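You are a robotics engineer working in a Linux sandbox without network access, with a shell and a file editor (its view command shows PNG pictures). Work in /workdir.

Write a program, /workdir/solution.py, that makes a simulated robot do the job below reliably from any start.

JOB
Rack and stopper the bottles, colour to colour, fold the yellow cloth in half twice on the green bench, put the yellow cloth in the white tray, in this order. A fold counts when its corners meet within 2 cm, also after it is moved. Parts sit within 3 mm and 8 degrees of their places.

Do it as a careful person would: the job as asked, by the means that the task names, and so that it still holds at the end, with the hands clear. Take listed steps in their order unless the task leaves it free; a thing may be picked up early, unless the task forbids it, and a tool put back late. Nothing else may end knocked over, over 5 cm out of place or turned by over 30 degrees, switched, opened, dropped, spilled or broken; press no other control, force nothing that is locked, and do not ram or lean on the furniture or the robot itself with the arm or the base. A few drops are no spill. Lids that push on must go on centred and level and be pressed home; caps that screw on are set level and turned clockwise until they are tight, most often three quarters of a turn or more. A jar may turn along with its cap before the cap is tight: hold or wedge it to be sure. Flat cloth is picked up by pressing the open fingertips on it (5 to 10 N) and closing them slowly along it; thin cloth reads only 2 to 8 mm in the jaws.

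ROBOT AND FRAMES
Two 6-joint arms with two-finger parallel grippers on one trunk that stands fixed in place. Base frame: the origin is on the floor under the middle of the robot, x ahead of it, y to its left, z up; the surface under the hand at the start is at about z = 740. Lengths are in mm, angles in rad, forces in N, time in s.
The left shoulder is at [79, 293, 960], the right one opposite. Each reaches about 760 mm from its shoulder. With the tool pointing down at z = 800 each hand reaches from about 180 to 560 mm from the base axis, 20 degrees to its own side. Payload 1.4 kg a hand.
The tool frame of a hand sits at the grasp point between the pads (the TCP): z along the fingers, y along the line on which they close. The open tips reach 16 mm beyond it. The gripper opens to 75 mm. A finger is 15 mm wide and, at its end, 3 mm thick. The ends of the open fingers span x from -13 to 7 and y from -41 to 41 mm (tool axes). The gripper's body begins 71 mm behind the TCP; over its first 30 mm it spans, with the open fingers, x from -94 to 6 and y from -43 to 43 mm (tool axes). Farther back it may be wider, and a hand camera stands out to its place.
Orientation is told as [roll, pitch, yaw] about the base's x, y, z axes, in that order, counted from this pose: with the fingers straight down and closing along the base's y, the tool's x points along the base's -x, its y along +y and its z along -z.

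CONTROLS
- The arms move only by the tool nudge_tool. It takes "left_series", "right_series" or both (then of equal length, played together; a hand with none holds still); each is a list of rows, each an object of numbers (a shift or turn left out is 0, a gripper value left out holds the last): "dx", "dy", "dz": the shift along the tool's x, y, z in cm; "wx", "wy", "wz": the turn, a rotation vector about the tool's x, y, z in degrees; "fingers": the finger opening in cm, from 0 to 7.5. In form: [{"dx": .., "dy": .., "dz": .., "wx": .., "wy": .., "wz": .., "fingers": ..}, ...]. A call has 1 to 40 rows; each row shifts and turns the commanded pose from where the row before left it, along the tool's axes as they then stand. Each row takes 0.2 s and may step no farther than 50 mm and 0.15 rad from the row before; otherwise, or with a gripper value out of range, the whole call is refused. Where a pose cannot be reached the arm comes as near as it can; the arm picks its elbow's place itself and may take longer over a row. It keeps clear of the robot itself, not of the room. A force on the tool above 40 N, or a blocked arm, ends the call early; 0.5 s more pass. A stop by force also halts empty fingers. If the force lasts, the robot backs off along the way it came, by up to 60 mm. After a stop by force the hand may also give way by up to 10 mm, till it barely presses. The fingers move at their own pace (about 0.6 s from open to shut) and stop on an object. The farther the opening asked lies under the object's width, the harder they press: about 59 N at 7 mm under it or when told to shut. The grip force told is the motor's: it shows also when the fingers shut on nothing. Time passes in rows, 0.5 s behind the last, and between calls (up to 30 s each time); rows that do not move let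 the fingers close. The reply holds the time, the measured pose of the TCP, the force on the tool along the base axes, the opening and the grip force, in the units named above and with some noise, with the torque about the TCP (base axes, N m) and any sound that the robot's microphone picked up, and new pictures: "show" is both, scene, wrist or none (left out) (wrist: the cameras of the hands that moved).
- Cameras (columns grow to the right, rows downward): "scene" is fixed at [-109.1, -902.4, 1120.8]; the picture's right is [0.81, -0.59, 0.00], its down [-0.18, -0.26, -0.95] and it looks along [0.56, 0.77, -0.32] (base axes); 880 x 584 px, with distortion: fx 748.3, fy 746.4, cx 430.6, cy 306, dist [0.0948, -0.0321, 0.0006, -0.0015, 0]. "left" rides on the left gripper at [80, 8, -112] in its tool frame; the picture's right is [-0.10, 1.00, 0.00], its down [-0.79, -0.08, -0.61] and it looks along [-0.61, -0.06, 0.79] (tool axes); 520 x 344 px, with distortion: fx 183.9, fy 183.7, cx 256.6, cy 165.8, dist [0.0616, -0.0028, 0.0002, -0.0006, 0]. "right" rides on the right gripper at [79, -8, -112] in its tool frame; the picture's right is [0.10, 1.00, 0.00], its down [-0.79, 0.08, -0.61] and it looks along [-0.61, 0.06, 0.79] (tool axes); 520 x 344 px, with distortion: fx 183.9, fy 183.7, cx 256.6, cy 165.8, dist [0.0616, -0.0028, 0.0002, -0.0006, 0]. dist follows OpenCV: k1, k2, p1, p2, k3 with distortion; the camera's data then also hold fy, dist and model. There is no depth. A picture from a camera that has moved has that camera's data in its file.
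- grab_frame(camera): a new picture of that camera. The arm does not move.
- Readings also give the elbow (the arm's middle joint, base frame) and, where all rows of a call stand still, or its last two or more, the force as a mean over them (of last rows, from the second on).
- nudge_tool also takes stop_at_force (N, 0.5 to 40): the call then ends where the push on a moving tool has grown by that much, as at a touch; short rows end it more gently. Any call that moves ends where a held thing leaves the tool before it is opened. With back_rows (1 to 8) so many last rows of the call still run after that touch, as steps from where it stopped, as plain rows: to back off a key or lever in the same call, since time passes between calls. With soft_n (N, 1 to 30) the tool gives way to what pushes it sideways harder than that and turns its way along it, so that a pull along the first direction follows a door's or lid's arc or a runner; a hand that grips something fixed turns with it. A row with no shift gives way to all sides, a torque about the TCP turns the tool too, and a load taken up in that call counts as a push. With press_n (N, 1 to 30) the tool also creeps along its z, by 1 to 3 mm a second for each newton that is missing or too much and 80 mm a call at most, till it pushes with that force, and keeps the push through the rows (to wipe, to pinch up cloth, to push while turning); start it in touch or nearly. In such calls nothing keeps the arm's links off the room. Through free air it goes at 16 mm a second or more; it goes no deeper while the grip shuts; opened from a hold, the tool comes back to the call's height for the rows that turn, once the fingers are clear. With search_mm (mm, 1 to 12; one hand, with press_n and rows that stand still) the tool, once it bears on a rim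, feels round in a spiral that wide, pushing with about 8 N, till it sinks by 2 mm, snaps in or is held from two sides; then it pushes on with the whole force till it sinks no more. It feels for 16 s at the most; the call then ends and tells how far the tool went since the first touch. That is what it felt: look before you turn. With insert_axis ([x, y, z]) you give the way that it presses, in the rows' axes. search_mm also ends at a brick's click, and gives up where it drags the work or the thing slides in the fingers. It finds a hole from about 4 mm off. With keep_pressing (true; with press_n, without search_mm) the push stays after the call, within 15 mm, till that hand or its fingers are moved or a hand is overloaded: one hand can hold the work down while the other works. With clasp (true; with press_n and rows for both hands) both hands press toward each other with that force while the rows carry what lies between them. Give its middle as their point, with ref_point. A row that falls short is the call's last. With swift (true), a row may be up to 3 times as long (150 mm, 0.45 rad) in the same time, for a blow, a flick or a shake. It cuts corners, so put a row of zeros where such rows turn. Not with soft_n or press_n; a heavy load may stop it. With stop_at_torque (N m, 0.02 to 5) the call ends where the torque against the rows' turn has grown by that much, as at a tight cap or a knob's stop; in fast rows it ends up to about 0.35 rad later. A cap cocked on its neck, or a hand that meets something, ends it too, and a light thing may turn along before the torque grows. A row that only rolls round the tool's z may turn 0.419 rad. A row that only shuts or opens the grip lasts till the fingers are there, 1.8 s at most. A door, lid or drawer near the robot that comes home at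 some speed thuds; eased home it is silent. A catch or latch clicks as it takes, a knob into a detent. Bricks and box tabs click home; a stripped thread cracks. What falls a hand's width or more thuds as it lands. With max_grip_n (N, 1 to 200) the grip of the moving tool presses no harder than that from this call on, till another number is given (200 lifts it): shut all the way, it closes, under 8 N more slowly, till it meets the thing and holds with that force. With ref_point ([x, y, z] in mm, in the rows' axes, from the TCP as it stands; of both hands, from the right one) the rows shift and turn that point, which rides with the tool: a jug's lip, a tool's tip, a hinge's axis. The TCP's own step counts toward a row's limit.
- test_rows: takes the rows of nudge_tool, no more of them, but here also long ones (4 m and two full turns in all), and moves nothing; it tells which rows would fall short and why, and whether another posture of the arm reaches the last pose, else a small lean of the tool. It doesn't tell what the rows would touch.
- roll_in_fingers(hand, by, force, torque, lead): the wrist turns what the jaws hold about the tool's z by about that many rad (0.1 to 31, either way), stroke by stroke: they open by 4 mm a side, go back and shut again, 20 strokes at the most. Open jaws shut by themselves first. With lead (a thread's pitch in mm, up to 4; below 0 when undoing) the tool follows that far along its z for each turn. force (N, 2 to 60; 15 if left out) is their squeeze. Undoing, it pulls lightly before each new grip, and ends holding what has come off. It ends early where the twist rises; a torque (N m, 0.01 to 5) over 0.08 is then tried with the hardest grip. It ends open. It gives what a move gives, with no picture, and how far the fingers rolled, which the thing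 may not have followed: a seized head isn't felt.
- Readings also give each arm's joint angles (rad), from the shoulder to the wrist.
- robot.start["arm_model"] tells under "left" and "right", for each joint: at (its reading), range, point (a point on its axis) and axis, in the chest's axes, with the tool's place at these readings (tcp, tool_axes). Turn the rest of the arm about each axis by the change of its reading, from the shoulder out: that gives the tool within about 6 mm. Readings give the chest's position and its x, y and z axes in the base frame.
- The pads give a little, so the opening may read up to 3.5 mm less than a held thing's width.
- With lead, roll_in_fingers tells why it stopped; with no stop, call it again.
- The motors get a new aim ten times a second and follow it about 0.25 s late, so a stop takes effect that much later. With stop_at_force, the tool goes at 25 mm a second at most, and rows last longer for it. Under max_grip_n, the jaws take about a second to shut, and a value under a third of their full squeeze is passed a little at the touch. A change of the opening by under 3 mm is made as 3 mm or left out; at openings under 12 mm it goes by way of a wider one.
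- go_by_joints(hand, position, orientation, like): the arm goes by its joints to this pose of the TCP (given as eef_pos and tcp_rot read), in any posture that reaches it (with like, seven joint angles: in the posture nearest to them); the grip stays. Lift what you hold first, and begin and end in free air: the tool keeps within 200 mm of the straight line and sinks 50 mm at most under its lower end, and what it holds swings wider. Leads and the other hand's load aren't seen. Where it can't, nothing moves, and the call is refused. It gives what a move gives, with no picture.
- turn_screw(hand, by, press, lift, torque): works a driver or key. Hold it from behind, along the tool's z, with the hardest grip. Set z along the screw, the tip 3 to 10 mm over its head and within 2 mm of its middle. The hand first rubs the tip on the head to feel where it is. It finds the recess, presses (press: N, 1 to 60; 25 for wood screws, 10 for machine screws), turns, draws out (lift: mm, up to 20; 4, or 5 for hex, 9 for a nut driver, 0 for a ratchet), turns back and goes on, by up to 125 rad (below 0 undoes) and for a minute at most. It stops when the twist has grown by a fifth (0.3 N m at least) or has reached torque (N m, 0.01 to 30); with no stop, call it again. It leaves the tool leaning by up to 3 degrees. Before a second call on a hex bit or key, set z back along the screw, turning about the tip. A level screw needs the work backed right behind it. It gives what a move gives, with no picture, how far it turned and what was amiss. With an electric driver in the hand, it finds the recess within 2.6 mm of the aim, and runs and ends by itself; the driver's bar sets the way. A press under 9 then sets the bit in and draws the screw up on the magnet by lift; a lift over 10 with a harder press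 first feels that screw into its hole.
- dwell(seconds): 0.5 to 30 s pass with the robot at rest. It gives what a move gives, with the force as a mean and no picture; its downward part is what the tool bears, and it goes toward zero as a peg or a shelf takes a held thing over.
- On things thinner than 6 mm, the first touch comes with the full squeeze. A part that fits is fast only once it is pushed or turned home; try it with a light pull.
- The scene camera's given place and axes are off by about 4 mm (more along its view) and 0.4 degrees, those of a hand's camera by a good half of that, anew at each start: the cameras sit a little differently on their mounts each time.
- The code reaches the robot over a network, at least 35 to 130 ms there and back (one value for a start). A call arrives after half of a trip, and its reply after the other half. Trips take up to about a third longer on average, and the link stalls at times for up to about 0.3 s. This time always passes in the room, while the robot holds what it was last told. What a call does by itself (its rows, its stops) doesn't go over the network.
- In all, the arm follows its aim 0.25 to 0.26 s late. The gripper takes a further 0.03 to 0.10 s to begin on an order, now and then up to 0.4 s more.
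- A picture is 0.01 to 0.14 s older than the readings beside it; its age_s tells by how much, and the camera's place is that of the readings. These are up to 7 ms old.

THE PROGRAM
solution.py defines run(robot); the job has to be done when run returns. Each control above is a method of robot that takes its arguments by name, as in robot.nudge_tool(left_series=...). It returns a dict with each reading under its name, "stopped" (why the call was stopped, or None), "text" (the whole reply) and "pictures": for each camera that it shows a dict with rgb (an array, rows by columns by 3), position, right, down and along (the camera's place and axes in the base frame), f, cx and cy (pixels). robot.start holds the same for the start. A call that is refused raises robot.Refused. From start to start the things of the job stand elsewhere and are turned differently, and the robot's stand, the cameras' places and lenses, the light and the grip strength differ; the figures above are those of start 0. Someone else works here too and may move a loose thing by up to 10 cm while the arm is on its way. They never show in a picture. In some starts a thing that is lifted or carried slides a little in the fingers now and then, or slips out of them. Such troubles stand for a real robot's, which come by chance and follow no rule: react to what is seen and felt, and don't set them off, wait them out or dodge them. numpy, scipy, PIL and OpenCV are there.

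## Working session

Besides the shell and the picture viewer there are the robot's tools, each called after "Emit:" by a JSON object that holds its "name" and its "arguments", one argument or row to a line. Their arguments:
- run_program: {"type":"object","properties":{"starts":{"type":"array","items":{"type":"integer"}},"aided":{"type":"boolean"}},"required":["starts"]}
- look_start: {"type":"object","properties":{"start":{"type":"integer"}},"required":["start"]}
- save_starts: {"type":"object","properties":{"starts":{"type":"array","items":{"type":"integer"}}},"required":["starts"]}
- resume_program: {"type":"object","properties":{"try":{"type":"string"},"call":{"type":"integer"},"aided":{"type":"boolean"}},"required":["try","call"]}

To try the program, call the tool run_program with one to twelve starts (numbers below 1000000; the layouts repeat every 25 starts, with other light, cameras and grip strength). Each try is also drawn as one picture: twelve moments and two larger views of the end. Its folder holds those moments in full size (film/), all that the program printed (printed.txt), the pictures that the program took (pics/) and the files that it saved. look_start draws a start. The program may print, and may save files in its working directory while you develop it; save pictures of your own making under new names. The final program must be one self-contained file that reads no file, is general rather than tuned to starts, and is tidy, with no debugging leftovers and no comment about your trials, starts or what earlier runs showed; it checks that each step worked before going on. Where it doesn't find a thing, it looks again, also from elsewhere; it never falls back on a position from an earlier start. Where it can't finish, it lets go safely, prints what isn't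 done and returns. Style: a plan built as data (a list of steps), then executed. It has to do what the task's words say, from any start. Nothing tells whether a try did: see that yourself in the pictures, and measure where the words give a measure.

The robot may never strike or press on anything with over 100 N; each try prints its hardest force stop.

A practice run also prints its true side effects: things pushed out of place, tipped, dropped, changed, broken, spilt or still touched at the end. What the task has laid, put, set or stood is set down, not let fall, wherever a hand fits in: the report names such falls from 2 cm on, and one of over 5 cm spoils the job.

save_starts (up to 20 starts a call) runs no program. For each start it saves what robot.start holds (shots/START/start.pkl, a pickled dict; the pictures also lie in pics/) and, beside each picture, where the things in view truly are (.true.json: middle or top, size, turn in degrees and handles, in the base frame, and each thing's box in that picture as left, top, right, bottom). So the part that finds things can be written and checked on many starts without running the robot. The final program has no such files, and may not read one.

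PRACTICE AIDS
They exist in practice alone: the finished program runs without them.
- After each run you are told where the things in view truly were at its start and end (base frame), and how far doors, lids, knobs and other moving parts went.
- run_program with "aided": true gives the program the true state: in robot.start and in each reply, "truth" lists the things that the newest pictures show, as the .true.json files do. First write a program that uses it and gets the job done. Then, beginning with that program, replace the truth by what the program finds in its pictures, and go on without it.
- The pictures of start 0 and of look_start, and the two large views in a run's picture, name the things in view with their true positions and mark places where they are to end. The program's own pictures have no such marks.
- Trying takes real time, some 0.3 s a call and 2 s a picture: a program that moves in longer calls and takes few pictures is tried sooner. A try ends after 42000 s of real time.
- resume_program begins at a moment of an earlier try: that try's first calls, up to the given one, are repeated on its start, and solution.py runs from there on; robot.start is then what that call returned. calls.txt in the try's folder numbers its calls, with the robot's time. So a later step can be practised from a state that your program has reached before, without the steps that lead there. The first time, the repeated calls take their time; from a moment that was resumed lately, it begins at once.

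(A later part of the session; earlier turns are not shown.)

```bash
cd /workdir/dev && cat m5_bottles.py; ./c.sh 039
```

```text
# ---------------------------------------------------------------- bottles and stoppers

CAMERA_PLACE, CAMERA_RADIUS = np.array([80.0, 0.0, -112.0]), 24.0
PAD = np.array([0.0, 0.0, 9.0])
SEATS = {"bottle": "ring", "stopper": "bottle"}


class Handling(NamedTuple):
    """How a kind of part is held, carried and seated; heights are those over its foot, or of its foot."""
    grasp_height: float
    width: float
    squeeze: float
    carry_height: float
    depth: float
    pushes: tuple


HANDLING = {"bottle": Handling(29.0, 2 * BOTTLE_RADIUS, 30, BENCH + 64, RING_TOP - RING_FLOOR, (5,)),
            "stopper": Handling(25.0, 2 * HEAD_RADIUS, 55, BENCH + 112, HEAD_LOW, (20, 28))}


def survey(cell, wanted):
    """Look over the bench from one place after another until the wanted things are found."""
    arm = cell.left
    stations = [(400, 260), (460, 200), (460, 340), (390, 400), (390, 120), (470, 130), (330, 200), (430, 30)]
    cell.rise(arm, BENCH + 170)
    for thing in wanted:
        thing.sightings = 0
    for _ in range(2):
        for x, y in stations:
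            cell.move(arm, pose([x, y, BENCH + 185], aim(22, arm.heading_to([x, y]))), fingers=None if arm.load else 75)
            cell.look(arm)
            if all(thing.sightings >= 2 for thing in wanted):
                return
        missing = [thing for thing in wanted if not thing.sightings]
        if not missing:
            return
        for thing in missing:
            thing.known = False
    raise Trouble("cannot find the " + ", ".join(thing.name for thing in missing))


def parts(world):
    return [thing for thing in world.things.values() if thing.kind != "tray"]


def find_parts(cell):
    cell.park(cell.left, cell.right)
    survey(cell, parts(cell.world))


def clearance(world, tool, width, spared):
    """How far the camera, its stalk and the fingers stay from the standing things."""
    balls = [(CAMERA_PLACE, CAMERA_RADIUS), ((45, 0, -112), 12), ((10, 0, -100), 12)]
    for side in (-1, 1):
        balls += [((0, side * (width / 2 + 2), 10), 6), ((-8, side * (width / 2 + 4), -12), 12),
                  ((-8, side * (width / 2 + 10), -42), 15), ((-35, side * (width / 2 + 5), -45), 15)]
    centres, radii = apply(tool, [ball[0] for ball in balls]), np.array([ball[1] for ball in balls])
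    least = 100.0
    for thing in world.things.values():
        if thing.known and not thing.held and thing not in spared:
            for radius, top in thing.SOLIDS[thing.kind]:
                across = np.linalg.norm((centres - thing.foot)[:, :2], axis=1) - radius
                above = centres[:, 2] - thing.foot[2] - top
                least = min(least, np.min(np.hypot(np.maximum(across, 0), np.maximum(above, 0)) - radii))
    return least


def best_hold(cell, arm, thing, opening):
    """Tool axes to take a standing thing: in reach, clear of the rest, and steep."""
    spot, choices = thing.foot + UP * HANDLING[thing.kind].grasp_height, []
    for swing in (0, -15, 15, -30, 30, -45, 45, -60, 60):
        for tilt in range(5, 50, 5):
            axes = aim(tilt, arm.heading_to(spot) + swing)
            tool = pose(spot - axes @ PAD, axes)
            free = clearance(cell.world, tool, opening, [thing, thing.seat])
            choices.append((tilt + 0.2 * abs(swing) + 3 * max(0, 14 - free), tool))
    for _, tool in sorted(choices, key=lambda choice: choice[0]):
        if min(arm.room(tool), arm.room(shifted(tool, UP * 75))) > 12:
            return tool[:3, :3]
    raise Trouble(f"the {thing.name} is out of reach")


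def home_in(cell, arm, goal_for, point, tolerance, landings=10):
    """Land on a goal and look, aiming off by the last miss each time; yields whenever the point is close."""
    aimed, misses = shifted(goal_for(), UP * 2), 0
    for landing in range(landings):
        posture = arm.joints_for(aimed)[0]
        cell.land(arm, aimed)
        cell.look(arm)
        miss = apply(goal_for(), point) - apply(arm.pose, point)
        print("RESULT miss", landing, miss.round(1), rel(arm))
        offset = apply(arm.truly(posture), point) + (0.6 if landing else 0.8) * miss - apply(goal_for(), point)
        if np.linalg.norm(miss * [1, 1, 0.4]) < tolerance * (1 + 0.12 * misses):
            misses = 0
            yield
        else:
            misses += 1
        aimed = shifted(goal_for(), offset)


def fits(arm, thing):
    """Whether the fingers' opening is that of a good hold on the thing."""
    return -4 < arm.width - HANDLING[thing.kind].width < 0.8


def take(cell, thing):
    """Take a standing bottle or stopper between the pads."""
    arm, handling = cell.left, HANDLING[thing.kind]
    opening, hover = handling.width + 22, max(BENCH + 140, thing.foot[2] + 90)

    def grasp(rise=0.0):
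        return pose(thing.foot + UP * (handling.grasp_height + rise) - axes @ PAD, axes)

    for _ in range(5):
        axes, aimed = best_hold(cell, arm, thing, opening), thing.foot
        cell.rise(arm, hover)
        back = unit(axes[:, 0] * [1, 1, 0]) * 25
        cell.move(arm, shifted(grasp(), back + UP * (hover - grasp()[2, 3])), fingers=opening)
        cell.look(arm)
        if not thing.seen:
            survey(cell, [thing])
        elif np.linalg.norm(thing.foot - aimed) < 8:
            aimed = thing.foot
            cell.move(arm, grasp(55 if thing.kind == "bottle" else 35), step=20)
            cell.look(arm)
            if thing.seen and np.linalg.norm(thing.foot - aimed) < 4:
                break
    else:
        raise Trouble(f"cannot get over the {thing.name}")

    def goal():
        if np.linalg.norm(thing.foot - aimed) > 9:
            raise Trouble(f"the {thing.name} has moved")
        return grasp()

    for _ in home_in(cell, arm, goal, PAD, 1.7):
        if thing.seen:
            break
    else:
        raise Trouble(f"cannot set the fingers round the {thing.name}")
    cell.grip([arm], 0, rows=5, max_grip_n=handling.squeeze)
    if not fits(arm, thing):
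        raise Trouble(f"the fingers read {arm.width:.0f} mm on the {thing.name}")
    frame = inverse(arm.pose) @ thing.frame
    frame[1, 3] -= apply(frame, UP * handling.grasp_height)[1]
    arm.load, thing.held = Load(thing, frame), True
    cell.look(arm)


def upright_at(arm, foot, heading):
    """The tool's pose that puts the held thing upright with its foot here."""
    if not fits(arm, arm.load.thing):
        raise Trouble(f"the {arm.load.thing.name} slipped")
    axis = arm.load.frame[:3, 2]
    axes = aim(np.degrees(np.arctan2(-axis[0], -axis[2])), heading)
    axes = turn(np.cross(axes @ axis, UP)) @ axes
    return pose(foot - axes @ arm.load.frame[:3, 3], axes)


def held_foot(arm):
    return apply(arm.pose, arm.load.frame[:3, 3])


def mouth_of(seat):
    return seat.foot + UP * (RING_TOP if seat.kind == "ring" else BOTTLE_TOP)


def carry_to(cell, seat):
    """Lift the held thing and bring it over its seat, wherever that has got to."""
    arm = cell.left
    height = HANDLING[arm.load.thing.kind].carry_height
    cell.move(arm, shifted(arm.pose, UP * 16), step=6)
    cell.rise(arm, arm.pose[2, 3] + height - held_foot(arm)[2], step=20)
    for _ in range(4):
        aimed = np.r_[seat.foot[:2], height]
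        over = upright_at(arm, aimed, arm.heading_to(aimed))
        side = np.clip((held_foot(arm) - aimed) * [1, 0, 0], -55, 55)
        cell.move(arm, shifted(over, side), over, step=22)
        cell.look(arm)
        if not (seat.seen or seat.seat and seat.seat.seen):
            survey(cell, [seat])
        elif np.linalg.norm((seat.foot - aimed)[:2]) < 10:
            return
    raise Trouble(f"cannot get over the {seat.name}")


def lower_into(cell, seat):
    """Line the held thing up by sight and lower it; where it meets the rim, feel farther or nearer."""
    arm, load = cell.left, cell.left.load
    heading, offsets = arm.heading_to(seat.foot), [0, 0, 1.5, -1.5, 0, 3, -3, 4.5, -4.5]

    def goal():
        return upright_at(arm, mouth_of(seat) + np.r_[offsets[0] * toward(heading), 3], heading)

    def sunk():
        return mouth_of(seat)[2] - held_foot(arm)[2]

    for _ in home_in(cell, arm, goal, load.frame[:3, 3], 0.9, 26):
        cell.move(arm, shifted(arm.pose, UP * (sunk() - 11)), step=3, free=False)
        if load.thing.kind == "stopper":
            cell.push([arm], 11)
        cell.look(arm)
        print("RESULT sunk", sunk(), (mouth_of(seat) - held_foot(arm)).round(1), rel(arm), arm.force)
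        if sunk() > 3 and fits(arm, load.thing):
            return
        # The camera tells distance poorly; the rim's height tells it better.
        sight = unit(apply(load.frame, UP * load.thing.LEVEL[load.thing.kind]) - CAMERA_PLACE)
        load.frame[:3, 3] += sight * np.clip(0.7 * sunk() / min(arm.pose[2, :3] @ sight, -0.4), -2.5, 2.5)
        cell.push([arm], 0)
        cell.move(arm, shifted(arm.pose, UP * 8), step=4)
        offsets.append(offsets.pop(0))
    raise Trouble(f"the {load.thing.name} does not go in")


def release(cell, foot, height_spread):
    """Open the fingers and draw them clear of the thing, which now stands here."""
    arm, thing = cell.left, cell.left.load.thing
    if arm.push:
        cell.push([arm], 0)
    cell.steady(arm)
    cell.grip([arm], HANDLING[thing.kind].width + 16, rows=3)
    arm.load, thing.held = None, False
    cell.world.put(thing, foot, 1.0, height_spread)
    cell.move(arm, shifted(arm.pose, UP * 10), step=5)
    cell.look(arm)
    cell.rise(arm, BENCH + 150, step=20)


def press_home(cell, seat, extra=0):
    """Push the held thing to the bottom of its seat and let it go."""
    arm, thing = cell.left, cell.left.load.thing
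    handling = HANDLING[thing.kind]
    home = mouth_of(seat) - UP * handling.depth
    if thing.kind == "bottle":
        cell.move(arm, shifted(arm.pose, UP * (home[2] - 3 - held_foot(arm)[2])), step=4, free=False)
    for force in handling.pushes:
        cell.push([arm], force + extra)
    short = max(held_foot(arm)[2] - home[2], 0)
    print("RESULT short", short, rel(arm), arm.force)
    if thing.kind == "bottle" and short > 6:
        raise Trouble(f"the {thing.name} sticks in its ring")
    thing.seat, seat.guest = seat, thing
    release(cell, home + UP * (thing.kind == "stopper") * short, 2.0 if thing.kind == "stopper" else 0.3)


def standing_out(thing):
    """How far a seated thing stands over the bottom of its seat."""
    return thing.foot[2] - mouth_of(thing.seat)[2] + HANDLING[thing.kind].depth


def fit(cell, name):
    """Put a bottle in the ring, or a stopper in the bottle, of its colour."""
    thing = cell.world[name]
    seat = cell.world[f"{thing.colour} {SEATS[thing.kind]}"]
    if not (thing.known and seat.known):
        survey(cell, [thing, seat])
    if thing.seat is None:
        take(cell, thing)
        carry_to(cell, seat)
        lower_into(cell, seat)
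        press_home(cell, seat)
    if thing.kind == "stopper" and standing_out(thing) > 2.2:
        take(cell, thing)
        press_home(cell, seat, extra=3)


def check_fit(cell, name):
    """The thing must be seen standing in its seat."""
    arm, thing = cell.left, cell.world[name]
    if thing.seat is None:
        raise Trouble(f"the {thing.name} is not in its place yet")
    for back, aside in ((0, 0), (20, -25), (0, 25)):
        if not thing.seen:
            spot = np.r_[thing.foot[:2] + [-back, aside], BENCH + 160]
            cell.move(arm, pose(spot, aim(15, arm.heading_to(spot))), fingers=75)
            cell.look(arm)
    print("RESULT released", name, thing.seen, thing.foot - thing.seat.foot, rel(arm, thing))
    if not thing.seen or np.linalg.norm((thing.foot - thing.seat.foot)[:2]) > 6:
        cell.world.unseat(thing)
        raise Trouble(f"the {thing.name} is not in its place")
    if standing_out(thing) > 4:
        raise Trouble(f"the {thing.name} is not pressed home")


def set_down(cell):
    """Stand the held thing on the bench in front of the rack."""
    arm, world = cell.left, cell.world
    height = max(held_foot(arm)[2], HANDLING[arm.load.thing.kind].carry_height)
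    spot = np.r_[world["blue ring"].foot[:2] - [90, 0], BENCH]
    heading = arm.heading_to(spot)
    cell.rise(arm, arm.pose[2, 3] + height - held_foot(arm)[2], step=12)
    cell.move(arm, upright_at(arm, np.r_[spot[:2], height], heading), upright_at(arm, spot + UP * 12, heading), step=20)
    cell.move(arm, upright_at(arm, spot - UP * 4, heading), step=4, free=False)
    release(cell, np.r_[held_foot(arm)[:2], BENCH], 0.3)
039/0 | {pace:2} | f1 R6,-2 L4,0 | p2 8,23 w3.1 | Q 10 [-7,-3],[-3,-7],[2,0] h-16 | S 15 | E 8 [-1,-3],[0,-5],[3,1]
039/1 | {pace:4} | f1 R6,-2 L3,0 | p2 8,23 w4.6 | Q 15 [-10,4],[-6,-2],[4,-1] h-18 | S 20 | E 10 [-7,1],[-5,-2],[3,-1]
039/2 | {pace:2} | f1 R7,-2 L3,0 | p2 8,23 w3.4 | Q 13 [-10,1],[-5,-3],[3,0] h-17 | S 18 | E 13 [-9,3],[-7,1],[3,-1]
039/3 | {pace:4} | f1 R9,-1 L3,1 | p2 12,24 w4.4 | Q 11 [-7,0],[-2,-5],[4,1] h-17 | S 11 | E 9 [-3,-1],[-3,-3],[3,2]
039/4 | {pace:2} | f1 R6,-2 L3,1 | p2 8,23 w3.4 | Q 12 [-9,1],[-5,-3],[3,1] h-18 | S 14 | E 9 [-6,2],[-6,1],[2,3]
039/5 | {pace:4} | f1 R3,-3 L2,-1 | p2 8,23 w4.2 | Q 15 [3,-3],[7,-13],[3,1] h-13 | S 13 | E 9 [6,-2],[6,-6],[3,-1]
039/6 | {pace:2} | f1 R8,-1 L4,0 | p2 10,24 w3.2 | Q 13 [-6,-3],[1,-11],[2,1] h-15 | S 14 | E 10 [-4,-1],[-8,-2],[1,0]
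039/7 | {pace:4} | f1 R8,-1 L2,0 | p2 16,27 w3.8 | Q 28 [1,-2],[-9,-26],[3,-6] h-21 | S 27 | E 32 [2,-2],[-28,-13],[4,-8]
039/8 | {pace:2} | f1 R4,-1 L2,-1 | p2 9,23 w3.1 | Q 11 [-7,0],[-4,-6],[2,3] h-13 | S 13 | E 8 [0,-1],[-2,-3],[3,0]
039/9 | {pace:4} | f1 R6,-2 L3,0 | p2 9,23 w4.4 | Q 12 [-8,1],[-4,-3],[4,-1] h-19 | S 17 | E 11 [-6,2],[-5,0],[4,-1]
039/10 | {pace:2} | f1 R4,-2 L4,0 | p2 8,22 w3.7 | Q 19 [-7,2],[4,-13],[3,1] h-11 | S 18 | E 16 [-8,3],[-2,-6],[6,-4]
039/11 | {pace:4} | f1 R4,-3 L3,0 | p2 9,24 w4.8 | Q 10 [-5,-3],[-3,-8],[5,-2] h-19 | S 11 | E 8 [-2,0],[-2,-3],[3,1]
```

```bash
cd /workdir/dev && cat f1.py && cat f2.py && ./c.sh 037 && ls ../runs | tr '\n' ' '
```

```text
def crel():
    C = true_corners(); return str(C[:, :2].round().astype(int).tolist()).replace(' ', '')
def slow(cell, arm, widths, **o):
    rows = [row for w in widths for row in ({"fingers": w / 10, "dz": 0.001}, {"dz": -0.001})]
    try: cell.send({arm: rows + [{}, {}]}, **o)
    except Trouble: pass
    print('RESULT at', widths[-1], arm.width, cell.reply[arm.side + '_finger_force'], crel())
def main(robot):
    cell = thaw(robot); world, arm = cell.world, cell.right
    for hem in (56, 44):
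        def spots():
            heading = cloth_heading(world)
            return {arm: (world.cloth[1:3].mean(0) - hem * toward(heading), heading)}
        press_on(cell, spots, {arm: 10}, 7); print('RESULT pressed', crel()); snap(cell, arm)
        slow(cell, arm, [39, 35.5, 32]); snap(cell, arm)
        slow(cell, arm, [28.5, 25, 21.5]); snap(cell, arm)
        slow(cell, arm, [18, 15, 11.8]); snap(cell, arm)
        slow(cell, arm, [8.6]); slow(cell, arm, [5.4]); snap(cell, arm)
        slow(cell, arm, [9, 12.3, 16, 19.3, 22.6, 26, 29.3, 32.6, 36, 39.3, 42.6]); snap(cell, arm)
        cell.push([arm], 0); cell.rise(arm, BENCH + 100); snap(cell, arm); print('RESULT up', crel())
        find_cloth(cell, arm)
BASE = ((130, 205), (125, 162), (0, 130), (-135, 14)); MID = ((120, 205), (110, 190), (-20, 130), (-135, 14)); STEEP = ((110, 205), (-135, 14))
VAR = {'b25r45': dict(yaw=25, roll=45), 'b45r45': dict(yaw=45, roll=45), 'b45r30': dict(yaw=45), 'b25r30': dict(yaw=25),
       'm45r45': dict(yaw=45, roll=45, way=MID), 'm25r45': dict(yaw=25, roll=45, way=MID), 'm45r30': dict(yaw=45, way=MID),
       's45r45': dict(yaw=45, roll=45, way=STEEP), 's25r45': dict(yaw=25, roll=45, way=STEEP), 'm0r45': dict(yaw=0, roll=45, way=MID)}
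def lay(cell, arm, point, roll=30, tilt=10, way=BASE, step=12, yaw=0):
    y = tip_of(arm)[1] - point[1]
    cell.trace([{arm: tip_at(point + [0, y + 40], 120, tilt, 0, 20)}, {arm: tip_at(point + [0, y + 60], way[0][1], tilt, yaw, roll)},
                {arm: tip_at(point + [0, way[0][0]], way[0][1], tilt, yaw, roll)}], step=14)
    cell.send({arm: [{}] * 4}); C = true_corners(); hang = (C - tip_of(arm)).round().astype(int)
    cell.trace([{arm: tip_at(point + [0, y], h, tilt, yaw, roll)} for y, h in way[1:]], step=step)
    return hang
def main(robot):
    cell = Cell(robot); find_parts(cell); go_on(cell, 7, 9)
    world, arm = cell.world, cell.right
    cell.move(cell.left, pose([230, 480, BENCH + 200], aim(10, 30)))
    for inset in (40, 44, 37, 48):
        expect_cloth(cell, (0.5, 1), (20, 60))
        if pinch_both_layers(cell, arm, inset, 10): break
        smooth_out(cell, arm)
    cell.push([arm], 0); point = tip_of(arm)[:2]
    cell.move(arm, shifted(arm.pose, UP * 30), step=9)
    names = list(VAR); k = PAR['k'] % 4
    for name in names[k:4] + names[:k] + names[4:]:
        try: hang = lay(cell, arm, point, **VAR[name])
        except Trouble as t: print('Trying', name, t); continue
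        print('RESULT var', name, spread(), 'hang', hang.tolist(), arm.width)
037/3 | {hem:56} | f1 R7,-1 L2,1 | p2 6,23 w3.1 | Q 9 [-5,-3],[-1,-8],[4,-1] h-16 | S 12 | E 12 [4,-5],[1,-6],[12,-2]
037/4 | {hem:38} | f1 R3,-3 L3,-1 | p2 5,22 w2.2 | Q 85 [51,-5],[71,-29],[83,-18] h-12 | S 95 | E 88 [52,5],[67,-14],[86,-17]
037/5 | {hem:56} | f1 R3,-3 L3,-2 | p2 -6,13 w2.7 | Q 27 [3,-5],[14,-15],[25,-10] h3 | S 30 | E 20 [6,0],[5,-5],[18,-8]
037/6 | {hem:38} | f1 R7,-3 L3,0 | p2 8,22 w3.2 | Q 11 [-7,0],[-1,-8],[1,2] h-15 | S 14 | E 11 [-7,1],[-6,-2],[3,-1]
037/7 | {hem:56} | f1 R6,-2 L4,1 | p2 -9,18 w2.9 | Q 32 [11,-7],[19,-16],[31,-9] h1 | S 39 | E 35 [1,1],[19,-15],[30,-17]
037/8 | {hem:38} | f1 R7,0 L1,2 | p2 9,22 w3.4 | Q 24 [-2,2],[9,-19],[2,2] h-9 | S 24 | E 13 [-6,2],[3,-8],[2,0]
037/9 | {hem:56} | f1 R4,-3 L5,-1 | p2 4,22 w3.2 | Q 10 [-3,-5],[1,-10],[5,-4] h-19 | S 9 | E 13 [-2,-6],[0,-10],[11,-4]
037/10 | {hem:38} | f1 R5,-2 L1,1 | p2 8,21 w6.1 | Q 16 [-11,3],[-5,-8],[4,-3] h-13 | S 21 | E 23 [-11,4],[-5,-4],[8,-8]
037/11 | {hem:56} | f1 R4,-3 L3,0 | p2 -10,19 w2.8 | Q 26 [13,-6],[19,-17],[19,-9] h5 | S 25 | E 75 [-4,4],[-57,-46],[14,-21]
037/12 | {hem:38} | f1 R5,-2 L3,0 | p2 8,23 w3.1 | Q 10 [-6,-1],[-1,-7],[2,2] h-14 | S 8 | E 12 [-4,0],[-7,0],[4,1]
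037/13 | {hem:56} | f1 R8,-2 L2,0 | p2 5,21 w2.9 | Q 11 [-3,-2],[-1,-9],[2,1] h-13 | S 23 | E 16 [-4,7],[-4,4],[8,-3]
037/14 | {hem:38} | f1 R6,-2 L3,1 | p2 8,23 w3.0 | Q 13 [-5,-1],[0,-10],[4,2] h-14 | S 17 | E 13 [-5,0],[-8,0],[4,-2]
002_start5 003_start5 004_start5 005_start5 006_start5 007_start5 008_start5 009_start5 010_start5 011_start5 012_start5 013_start5 014_start5 015_start5 016_start5 017_start5 018_start5 019_start5 020_start5 021_start5 022_start5 023_start5 024_start5 025_start5 026_start5 027_start5 028_start5 029_start0 029_start2 029_start5 030_start0 030_start1 030_start3 030_start4 030_start5 030_start6 030_start7 030_start8 031_start7 032_start7 033_start0 033_start1 033_start2 033_start3 033_start4 033_start5 033_start6 033_start7 033_start8 034_start0 034_start1 034_start2 034_start3 034_start4 034_start6 035_start10 035_start11 035_start12 035_start13 035_start14 035_start7 035_start8 035_start9 036_start10 036_start13 036_start34 036_start35 036_start7 036_start9 037_start10 037_start11 037_start12 037_start13 037_start14 037_start3 037_start4 037_start5 037_start6 037_start7 037_start8 037_start9 038_start7 039_start0 039_start1 039_start10 039_start11 039_start2 039_start3 039_start4 039_start5 039_start6 039_start7 039_start8 039_start9 040_start10 040_start11 040_start12 040_start3 040_start4 040_start5 040_start6 040_start7 040_start8 040_start9 041_start10 041_start12 041_start3 041_start4 041_start5 041_start6 041_start7 041_start9 
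```

```bash
cd /workdir && for d in runs/038_start*; do echo $d; grep RESULT $d/printed.txt | cut -c1-170 | head -30; done | head -150
```

```text
runs/038_start7
RESULT pressed [[422,-125],[428,-128],[427,211],[423,211]]
RESULT at 32 31.4 1.0 [[423,-117],[429,-120],[427,208],[424,209]]
RESULT at 21.5 20.2 1.1 [[421,-112],[427,-113],[427,203],[423,203]]
RESULT at 11.8 11.0 2.1 [[421,-108],[426,-109],[429,198],[425,198]]
RESULT at 8.6 8.6 0.1 [[422,-107],[427,-108],[432,191],[428,193]]
RESULT at 5.4 5.3 0.1 [[422,-107],[428,-108],[432,191],[428,193]]
RESULT at 42.6 41.6 0.0 [[420,-121],[426,-122],[430,207],[426,209]]
RESULT up [[420,-121],[426,-122],[430,207],[426,209]]
RESULT pressed [[420,-121],[426,-122],[430,207],[426,209]]
RESULT at 32 30.9 1.2 [[422,-116],[427,-116],[432,203],[428,205]]
RESULT at 21.5 19.8 1.9 [[425,-109],[430,-109],[436,196],[432,198]]
RESULT at 11.8 11.0 2.7 [[427,-104],[433,-103],[438,191],[434,193]]
RESULT at 8.6 7.0 0.3 [[427,-103],[433,-103],[438,191],[434,193]]
RESULT at 5.4 4.6 1.1 [[427,-104],[432,-104],[438,191],[434,193]]
RESULT at 42.6 42.9 0.1 [[422,-123],[428,-123],[435,204],[433,205]]
RESULT up [[422,-123],[428,-123],[435,204],[433,205]]
```

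```bash
cd /workdir && grep -v "^$" runs/038_start7/printed.txt | grep -v CLOTH | cut -c1-260 | sed -n 8,45p; cat dev/raw.py dev/two.py dev/ed.py
```

```text
#56 111s look_both<press_on:1456 R[369.6  39.4 784. ] t10 w41.9 F[ 0. -0.  1.] 
   seen ..X.XXX.X. [ 281 -130    9] *[ 425 -131    6] *[426 211   3] [277 212   9] corr [ 1.  -1.6 -0.3] [-0.  -0.  -0.2] 
#57 112s move_both<press_on:1460 R[370.5  38.3 766.4] t10 w41.9 F[2. 2. 0.] 
#58 114s move_both<press_on:1461 R[372.   40.9 760.4] t10 w41.8 F[-2. -2.  3.] 
#59 115s push<press_on:1462 R[371.3  41.  760. ] t10 w41.8 F[4. 3. 9.] 
#60 116s look_both<press_on:1465 R[371.4  40.7 759.3] t10 w41.8 F[ 2.  1. 10.] 
   seen .......... [ 281 -130    8] *[ 425 -131    5] *[426 211   2] [277 212   9] corr [ 0.7 -0.7  0.5] [-0.1 -0.1 -0.1] 
#61 117s push<press_on:1470 R[372.   40.1 759.6] t10 w41.8 F[-0. -2. 10.] 
RESULT pressed [[422,-125],[428,-128],[427,211],[423,211]]
#62 118s snap R[372.   40.1 759.6] t10 w41.8 F[ 0. -1.  9.] 
#63 120s slow R[372.2  41.1 759.3] t10 w31.4 F[-1. -4.  8.] 
RESULT at 32 31.4 1.0 [[423,-117],[429,-120],[427,208],[424,209]]
#64 121s snap R[372.2  41.1 759.3] t10 w31.4 F[-2. -4.  8.] 
#65 124s slow R[372.3  41.5 759.3] t10 w20.2 F[-1. -2.  9.] 
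RESULT at 21.5 20.2 1.1 [[421,-112],[427,-113],[427,203],[423,203]]
#66 125s snap R[372.3  41.6 759.3] t10 w20.2 F[-1. -2.  8.] 
#67 127s slow R[372.2  41.8 759.4] t10 w11.0 F[-1. -3.  8.] 
RESULT at 11.8 11.0 2.1 [[421,-108],[426,-109],[429,198],[425,198]]
#68 128s snap R[372.2  41.8 759.4] t10 w11.0 F[-2. -2.  8.] 
#69 130s slow R[372.2  42.  759.4] t10 w8.6 F[-2. -2.  9.] 
RESULT at 8.6 8.6 0.1 [[422,-107],[427,-108],[432,191],[428,193]]
#70 132s slow R[372.2  42.1 759.4] t10 w5.3 F[-2. -3.  8.] 
RESULT at 5.4 5.3 0.1 [[422,-107],[428,-108],[432,191],[428,193]]
#71 132s snap R[372.2  42.1 759.4] t10 w5.3 F[-2. -2. 10.] 
#72 138s slow R[372.2  42.2 759.4] t10 w41.6 F[-2. -2.  9.] 
RESULT at 42.6 41.6 0.0 [[420,-121],[426,-122],[430,207],[426,209]]
#73 139s snap R[372.2  42.2 759.4] t10 w41.6 F[-2. -2.  8.] 
#74 140s push R[373.5  42.6 760.6] t10 w42.1 F[-2. -2.  1.] 
#75 142s move<rise:1014 R[374.1  40.6 836.8] t9 w42.2 F[-4. -3. -1.] 
#76 142s snap R[373.7  41.7 837.4] t9 w42.2 F[ 1.  1. -2.] 
RESULT up [[420,-121],[426,-122],[430,207],[426,209]]
#77 144s move<rise:1014<find_cloth:1374 R[374.1  40.2 908.3] t9 w42.2 F[-6. -7. -3.] 
#78 146s move<find_cloth:1380 R[300.6 -59.2 933.1] t22 w12.2 F[2. 5. 0.] 
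#79 147s look_both<look:982<find_cloth:1381 R[300.5 -59.4 932.8] t22 w12.2 F[3. 3. 1.] 
   seen XXXXXXXXXX *[ 281 -123    5] *[ 425 -125    3] *[428 207   3] *[281 215   5] corr [-1.6  0.3  0.5] [ 0.1 -0.2  0.5] 
#80 149s move_both<press_on:1455 R[386.4  40.9 887.2] t10 w42.2 F[-6. -6. -2.] 
#81 150s look_both<press_on:1456 R[386.5  40.9 887.3] t10 w42.2 F[-3. -5. -2.] 
   seen .XXXXXXXX. [ 281 -123    5] *[ 425 -125    4] *[429 208   3] [281 215   5] corr [ 2.2  0.  -0. ] [ 0.   0.2 -0.4] 
from dbg import *
import argparse
p=argparse.ArgumentParser(); p.add_argument('calls',type=int,nargs='+'); p.add_argument('-r'); p.add_argument('-z',type=float,default=1); p.add_argument('-c',type=int,default=3); p.add_argument('-k',type=int,nargs=4); p.add_argument('-m',default='left')
a=p.parse_args(); run=glob.glob('/workdir/runs/%s*'%a.r)[0] if a.r else lastrun()
L=pickle.load(open(run+'/log.pkl','rb')); ims=[]
for n in a.calls:
  for m in a.m.split(','):
    for e in L:
        pic=e[4].get(m) if e[0]=='send' else e[3] if e[0]=='look' and e[2]==m else None
        if e[1]==n and pic is not None:
            I=np.array(pic['rgb'])
            if a.k: I=I[a.k[1]:a.k[3],a.k[0]:a.k[2]]
            I=cv2.resize(I,None,fx=a.z,fy=a.z,interpolation=cv2.INTER_CUBIC); cv2.putText(I,'%d %s'%(n,m[0]),(4,18),0,.6,(255,0,0),2); ims.append(I); break
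sheet(ims,a.c)
from dbg import *
import sys,re,os
# two.py RUN "pattern" offset starts... : wrist pictures of the look that precedes a RESULT line
run,pat=sys.argv[1:3]; ims=[]; z=float(os.environ.get('Z',1)); k=eval(os.environ.get('K','None'))
for s in sys.argv[3:]:
    d=glob.glob('/workdir/runs/%s_start%s'%(run,s))[0]; n=0
    for l in open(d+'/printed.txt'):
        if l.startswith('#') and 'look_both' in l: n=int(l[1:].split()[0])
        if pat in l: break
    for e in pickle.load(open(d+'/log.pkl','rb')):
        if e[0]=='look' and e[1]==n:
            I=np.array(e[3]['rgb'])
            if k: I=I[k[1]:k[3],k[0]:k[2]]
            I=cv2.resize(I,None,fx=z,fy=z,interpolation=cv2.INTER_CUBIC); cv2.putText(I,'s%s #%d'%(s,n),(4,18),0,.6,(255,0,0),2); ims.append(I)
sheet(ims,int(os.environ.get('C',3)))
def sub(f,a,b,n=1):
    s=open(f).read(); assert s.count(a)>=1,(f,a); open(f,'w').write(s.replace(a,b) if n==0 else s.replace(a,b,n))
def between(f,a,b,new):
    s=open(f).read(); i=s.index(a); j=s.index(b,i+1) if b else len(s); open(f,'w').write(s[:i]+new+s[j:])
```

```bash
cd /workdir && for s in 7 0 10; do echo == $s; grep "RESULT way\|RESULT laid" runs/039_start$s/printed.txt | cut -c1-170; done; dev/c.sh 040 041 | cut -c1-200
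```

```text
== 7
RESULT way [383.  40. 771.] [[58, -141, 1], [66, -136, 4], [65, 142, 2], [62, 145, 1]] 3.7
RESULT way [382.  60. 862.] [[90, -49, 1], [94, -45, 5], [96, 48, 4], [94, 48, 1]] 3.7
RESULT way [382. 110. 924.] [[88, -16, 46], [80, -17, 46], [89, -2, 55], [86, -13, 48]] 3.5
RESULT way [382. 149. 918.] [[96, -11, 41], [81, -9, 38], [92, -2, 49], [93, -9, 43]] 3.5
RESULT way [382. 140. 899.] [[87, -21, 21], [78, -23, 19], [80, -8, 26], [83, -18, 22]] 3.5
RESULT way [384.  26. 875.] [[94, 26, 3], [84, -1, 2], [91, 29, 8], [92, 29, 4]] 3.5
RESULT way [382. -92. 753.] [[97, 135, 1], [87, 111, 1], [98, 131, 4], [96, 137, 2]] 3.8
RESULT laid at [478  45 742] rel [[1,-2,-1],[-9,-26,-1],[2,-6,2]] FAR 28
== 0
RESULT way [ 391. -161.  771.] [[42, -143, 1], [48, -144, 5], [49, 144, 2], [45, 145, 1]] 3.1
RESULT way [ 386. -144.  858.] [[67, -61, 1], [72, -62, 3], [78, 61, 2], [74, 62, 1]] 3.1
RESULT way [386. -93. 922.] [[68, 10, 37], [70, 1, 37], [75, 14, 46], [71, 9, 40]] 2.9
RESULT way [387. -52. 919.] [[70, 9, 35], [73, 1, 35], [78, 13, 44], [74, 8, 38]] 2.9
RESULT way [384. -62. 897.] [[62, -8, 10], [67, -13, 10], [63, 8, 14], [66, -5, 12]] 2.9
RESULT way [ 387. -177.  876.] [[70, 34, 1], [73, 30, 1], [75, 33, 4], [74, 34, 2]] 2.9
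RESULT way [ 388. -296.  753.] [[72, 136, 2], [76, 132, 1], [80, 139, 4], [78, 139, 3]] 3.1
RESULT laid at [ 466 -157  743] rel [[-6,-3,-1],[-2,-7,-2],[2,0,1]] FAR 9
== 10
RESULT way [384. -63. 769.] [[37, -147, 1], [42, -148, 4], [55, 143, 3], [51, 143, 1]] 3.7
RESULT way [384. -45. 860.] [[54, -68, 1], [58, -67, 3], [70, 63, 2], [66, 64, 1]] 3.5
RESULT way [383.   6. 923.] [[50, 31, 30], [49, 23, 28], [68, 42, 43], [55, 32, 33]] 3.5
RESULT way [383.  47. 918.] [[53, 32, 27], [50, 24, 25], [70, 43, 40], [56, 34, 30]] 3.5
RESULT way [384.  37. 899.] [[45, 4, 1], [49, -1, 3], [64, 13, 13], [48, 6, 4]] 3.5
RESULT way [384. -77. 876.] [[52, 47, 1], [62, 30, 1], [65, 48, 2], [60, 47, 2]] 3.5
RESULT way [ 383. -197.  753.] [[53, 148, 2], [64, 134, 1], [63, 148, 5], [60, 147, 3]] 3.5
RESULT laid at [443 -50 743] rel [[-7,1,-1],[4,-13,-2],[3,1,2]] FAR 18
040/3 | {pace:4,k:9} | f1 R5,-1 L3,1 | p2 8,22 w4.4
040/4 | {pace:2,k:12} | f1 R4,-3 L3,-1 | p2 6,23 w2.2 | p2 0,12 w7.1
040/5 | {pace:4,k:15} | f1 R6,-1 L2,1 | p2 9,24 w4.8 | Trying roll10 the right arm cannot reach [392.  89. 959.] | Trying level the right arm cannot reach [396. 113. 968.]
040/6 | {pace:2,k:18} | f1 R7,-3 L3,1 | p2 10,24 w3.2 | Trying level the right arm cannot reach [393.  94. 968.] | Trying roll10 the right arm cannot reach [389.  72. 971.]
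040/7 | {pace:4,k:21} | f1 R5,-2 L3,0 | p2 9,23 w5.0 | Trying roll10 the right arm cannot reach [384.  70. 971.] | Trying level the right arm cannot reach [388. 103. 968.]
040/8 | {pace:2,k:24} | f1 R4,-2 L3,0 | p2 7,23 w3.1
040/9 | {pace:4,k:27} | f1 R5,-2 L2,0 | p2 9,23 w4.8 | Trying roll10 the right arm cannot reach [390.  59. 971.] | Trying level the right arm cannot reach [394.  80. 968.]
040/10 | {pace:2,k:30} | f1 R6,-3 L2,1 | p2 8,23 w3.2
040/11 | {pace:4,k:33} | f1 R4,-2 L3,0 | p2 7,24 w3.6
040/12 | {pace:2,k:36} | f1 R4,-3 L6,-2 | p2 7,22 w2.2 | p2 8,9 w2.2 | p2 3,2 w2.9 | Trying roll10 the right arm cannot reach [410.  40. 971.] | Trying level the right arm cannot reach [415.  49. 968.
041/3 | {pace:4,k:3} | f1 R7,0 L2,2 | p2 10,23 w4.8 | Trying b45r45 the right arm cannot reach [ 396. -191.  938.] | Trying b45r30 the right arm cannot reach [ 395. -184.  959.] | Trying m45r45 the ri
041/4 | {pace:4,k:4} | f1 R3,-3 L4,-2 | p2 7,22 w2.8 | p2 8,16 w2.8 | p2 14,19 w5.3 | Trying b45r45 the right arm cannot reach [ 407. -127.  951.] | Trying b45r30 the right arm cannot reach [405.  12.
041/5 | {pace:4,k:5} | f1 R5,-1 L2,0 | p2 9,24 w4.2 | Trying b45r45 the right arm cannot reach [395.  86. 944.] | Trying b45r30 the right arm cannot reach [393.  88. 945.] | Trying b25r30 the right ar
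041/6 | {pace:4,k:6} | f1 R6,-2 L4,0 | p2 10,23 w3.2 | Trying b45r30 the right arm cannot reach [394.  43. 952.] | Trying b25r30 the right arm cannot reach [393. 114. 959.] | Trying b45r45 the right a
041/7 | {pace:4,k:7} | f1 R4,-4 L4,-1 | p2 0,22 w2.7 | p2 -4,15 w2.4 | p2 -1,13 w3.5 | p2 -2,11 w4.2 | Trying b25r30 the right arm cannot reach [368. 139. 959.] | Trying b45r45 the right arm cannot re
041/9 | {pace:4,k:9} | f1 R6,-3 L2,1 | p2 8,23 w4.4 | Trying b45r45 the right arm cannot reach [393.  40. 951.] | Trying b45r30 the right arm cannot reach [391.  42. 952.] | Trying b25r30 the right ar
041/10 | {pace:4,k:10} | f1 R6,-2 L2,0 | p2 11,24 w2.9 | Trying b45r30 the right arm cannot reach [396. -13. 959.] | Trying b45r45 the right arm cannot reach [ 398. -152.  951.] | Trying m45r45 the ri
041/12 | {pace:4,k:12} | f1 R4,-3 L2,0 | p2 7,23 w3.1 | Trying b45r45 the right arm cannot reach [ 395. -142.  951.] | Trying b45r30 the right arm cannot reach [393.  -2. 959.] | Trying m45r45 the rig
```

```bash
cd /workdir && for s in 1 0; do grep -B7 "RESULT pinch" runs/039_start$s/printed.txt | grep -v CLOTH | cut -c1-230; done
```

```text
TROUBLE a move was refused (the rows must be a list of 1 to 40 entries)
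#47 81s shut_on_cloth<pinch:1502<fold_lengthwise:1549 L[514.3 136.3 757.7] t10 w41.9 F[ 1. -0.  9.] R[ 513.  -155.4  758.1] t10 w41.9 F[ 1. -0.  9.] 
#48 84s grip<shut_on_cloth:1488<pinch:1502 L[514.8 136.4 757.9] t10 w2.0 F[-3.  0.  9.] R[ 511.2 -156.9  757.7] t10 w2.0 F[-1.  0.  9.] 
#49 84s look_both<fold_lengthwise:1551<attempt:1710 L[514.8 136.4 757.9] t10 w2.0 F[-2.  1.  9.] R[ 511.2 -156.9  757.7] t10 w2.0 F[-0. -0.  9.] 
   seen .......... - - *[647 157   0] *[384 160   4] corr [-0.  0.  0.] [ 0.  0. -0.] 
   seen .......... *[ 380 -180    1] *[ 641 -186    1] [647 157   0] [384 160   4] corr [-0. -0.  0.] [-0.  0.  0.] 
RESULT pinch 1 [[15.7, -3.8], [-20.0, -3.4], [-16.1, -1.1], [20.2, 3.4]] 2.0 2.0
--
#72 131s push<press_on:1470<pinch_both_layers:1571 R[389.2 -10.3 759.4] t10 w41.2 F[ 0.  2. 11.] 
TROUBLE a move was refused (the rows must be a list of 1 to 40 entries)
#73 131s shut_on_cloth<pinch:1502<pinch_both_layers:1573 R[389.2 -10.3 759.4] t10 w41.2 F[ 0.  2. 11.] 
#74 137s grip<shut_on_cloth:1488<pinch:1502 R[389.2 -10.6 759.4] t10 w4.6 F[ 1.  0. 11.] 
#75 138s look_both<look:982<pinch_both_layers:1574 R[389.2 -10.6 759.4] t10 w4.6 F[ 1.  2. 10.] 
   seen .......... - *[ 436 -160    4] *[438 137   1] - corr [ 0. -0. -0.] [ 0. -0. -0.] 
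RESULT pinch 2 [[7.4, 21.1], [9.6, -24.3]] 4.6 10
   seen .......... *[ 364 -326    1] *[ 661 -332    1] [665  10  -1] [363   7   4] corr [ 0.2 -0.2  0.5] [-0.  -0.  -0.1] 
#34 62s push<press_on:1470<fold_lengthwise:1545 L[513.8  -7.2 758.1] t25 w42.0 F[1. 0. 9.] R[ 512.7 -307.1  758.2] t10 w42.0 F[-3.  0.  8.] 
#35 70s shut_on_cloth<pinch:1502<fold_lengthwise:1549 L[512.8  -8.7 757.7] t26 w2.1 F[-4.  2.  8.] R[ 513.7 -307.5  758.2] t10 w2.1 F[-1.  0.  9.] 
#36 71s look_both<fold_lengthwise:1551<attempt:1710 L[512.8  -8.7 757.7] t26 w2.1 F[-4.  3.  8.] R[ 513.7 -307.5  758.2] t10 w2.1 F[-3. -1.  9.] 
   seen .......... - - *[646  11  -1] *[381  11   4] corr [-0.1 -0.   0. ] [-0.  0. -0.] 
   seen .......... *[ 381 -331    1] *[ 643 -333    1] [646  11  -1] [381  11   4] corr [-0. -0.  0.] [-0.  0.  0.] 
RESULT pinch 1 [[16.4, -5.1], [-17.5, -0.8], [-18.3, 0.4], [18.1, 3.5]] 2.1 2.1
--
#60 114s look_both<press_on:1465<pinch_both_layers:1571 R[ 388.9 -163.   759.1] t10 w41.6 F[0. 0. 9.] 
   seen .......... [ 281 -334    8] *[ 427 -334    4] *[428   9   3] [278  10   9] corr [ 0.  -0.4  0.4] [-0.  -0.  -0.1] 
#61 115s push<press_on:1470<pinch_both_layers:1571 R[ 388.8 -163.1  759.6] t10 w41.6 F[ 0. -1.  9.] 
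#62 122s shut_on_cloth<pinch:1502<pinch_both_layers:1573 R[ 388.4 -161.6  759.6] t10 w3.1 F[1. 0. 8.] 
#63 122s look_both<look:982<pinch_both_layers:1574 R[ 388.4 -161.6  759.6] t10 w3.1 F[ 0. -0.  9.] 
   seen .......... - *[ 435 -310    4] *[435 -14   3] - corr [ 0.  0. -0.] [ 0. -0.  0.] 
RESULT pinch 2 [[8.0, 23.4], [7.8, -23.1]] 3.1 10
```

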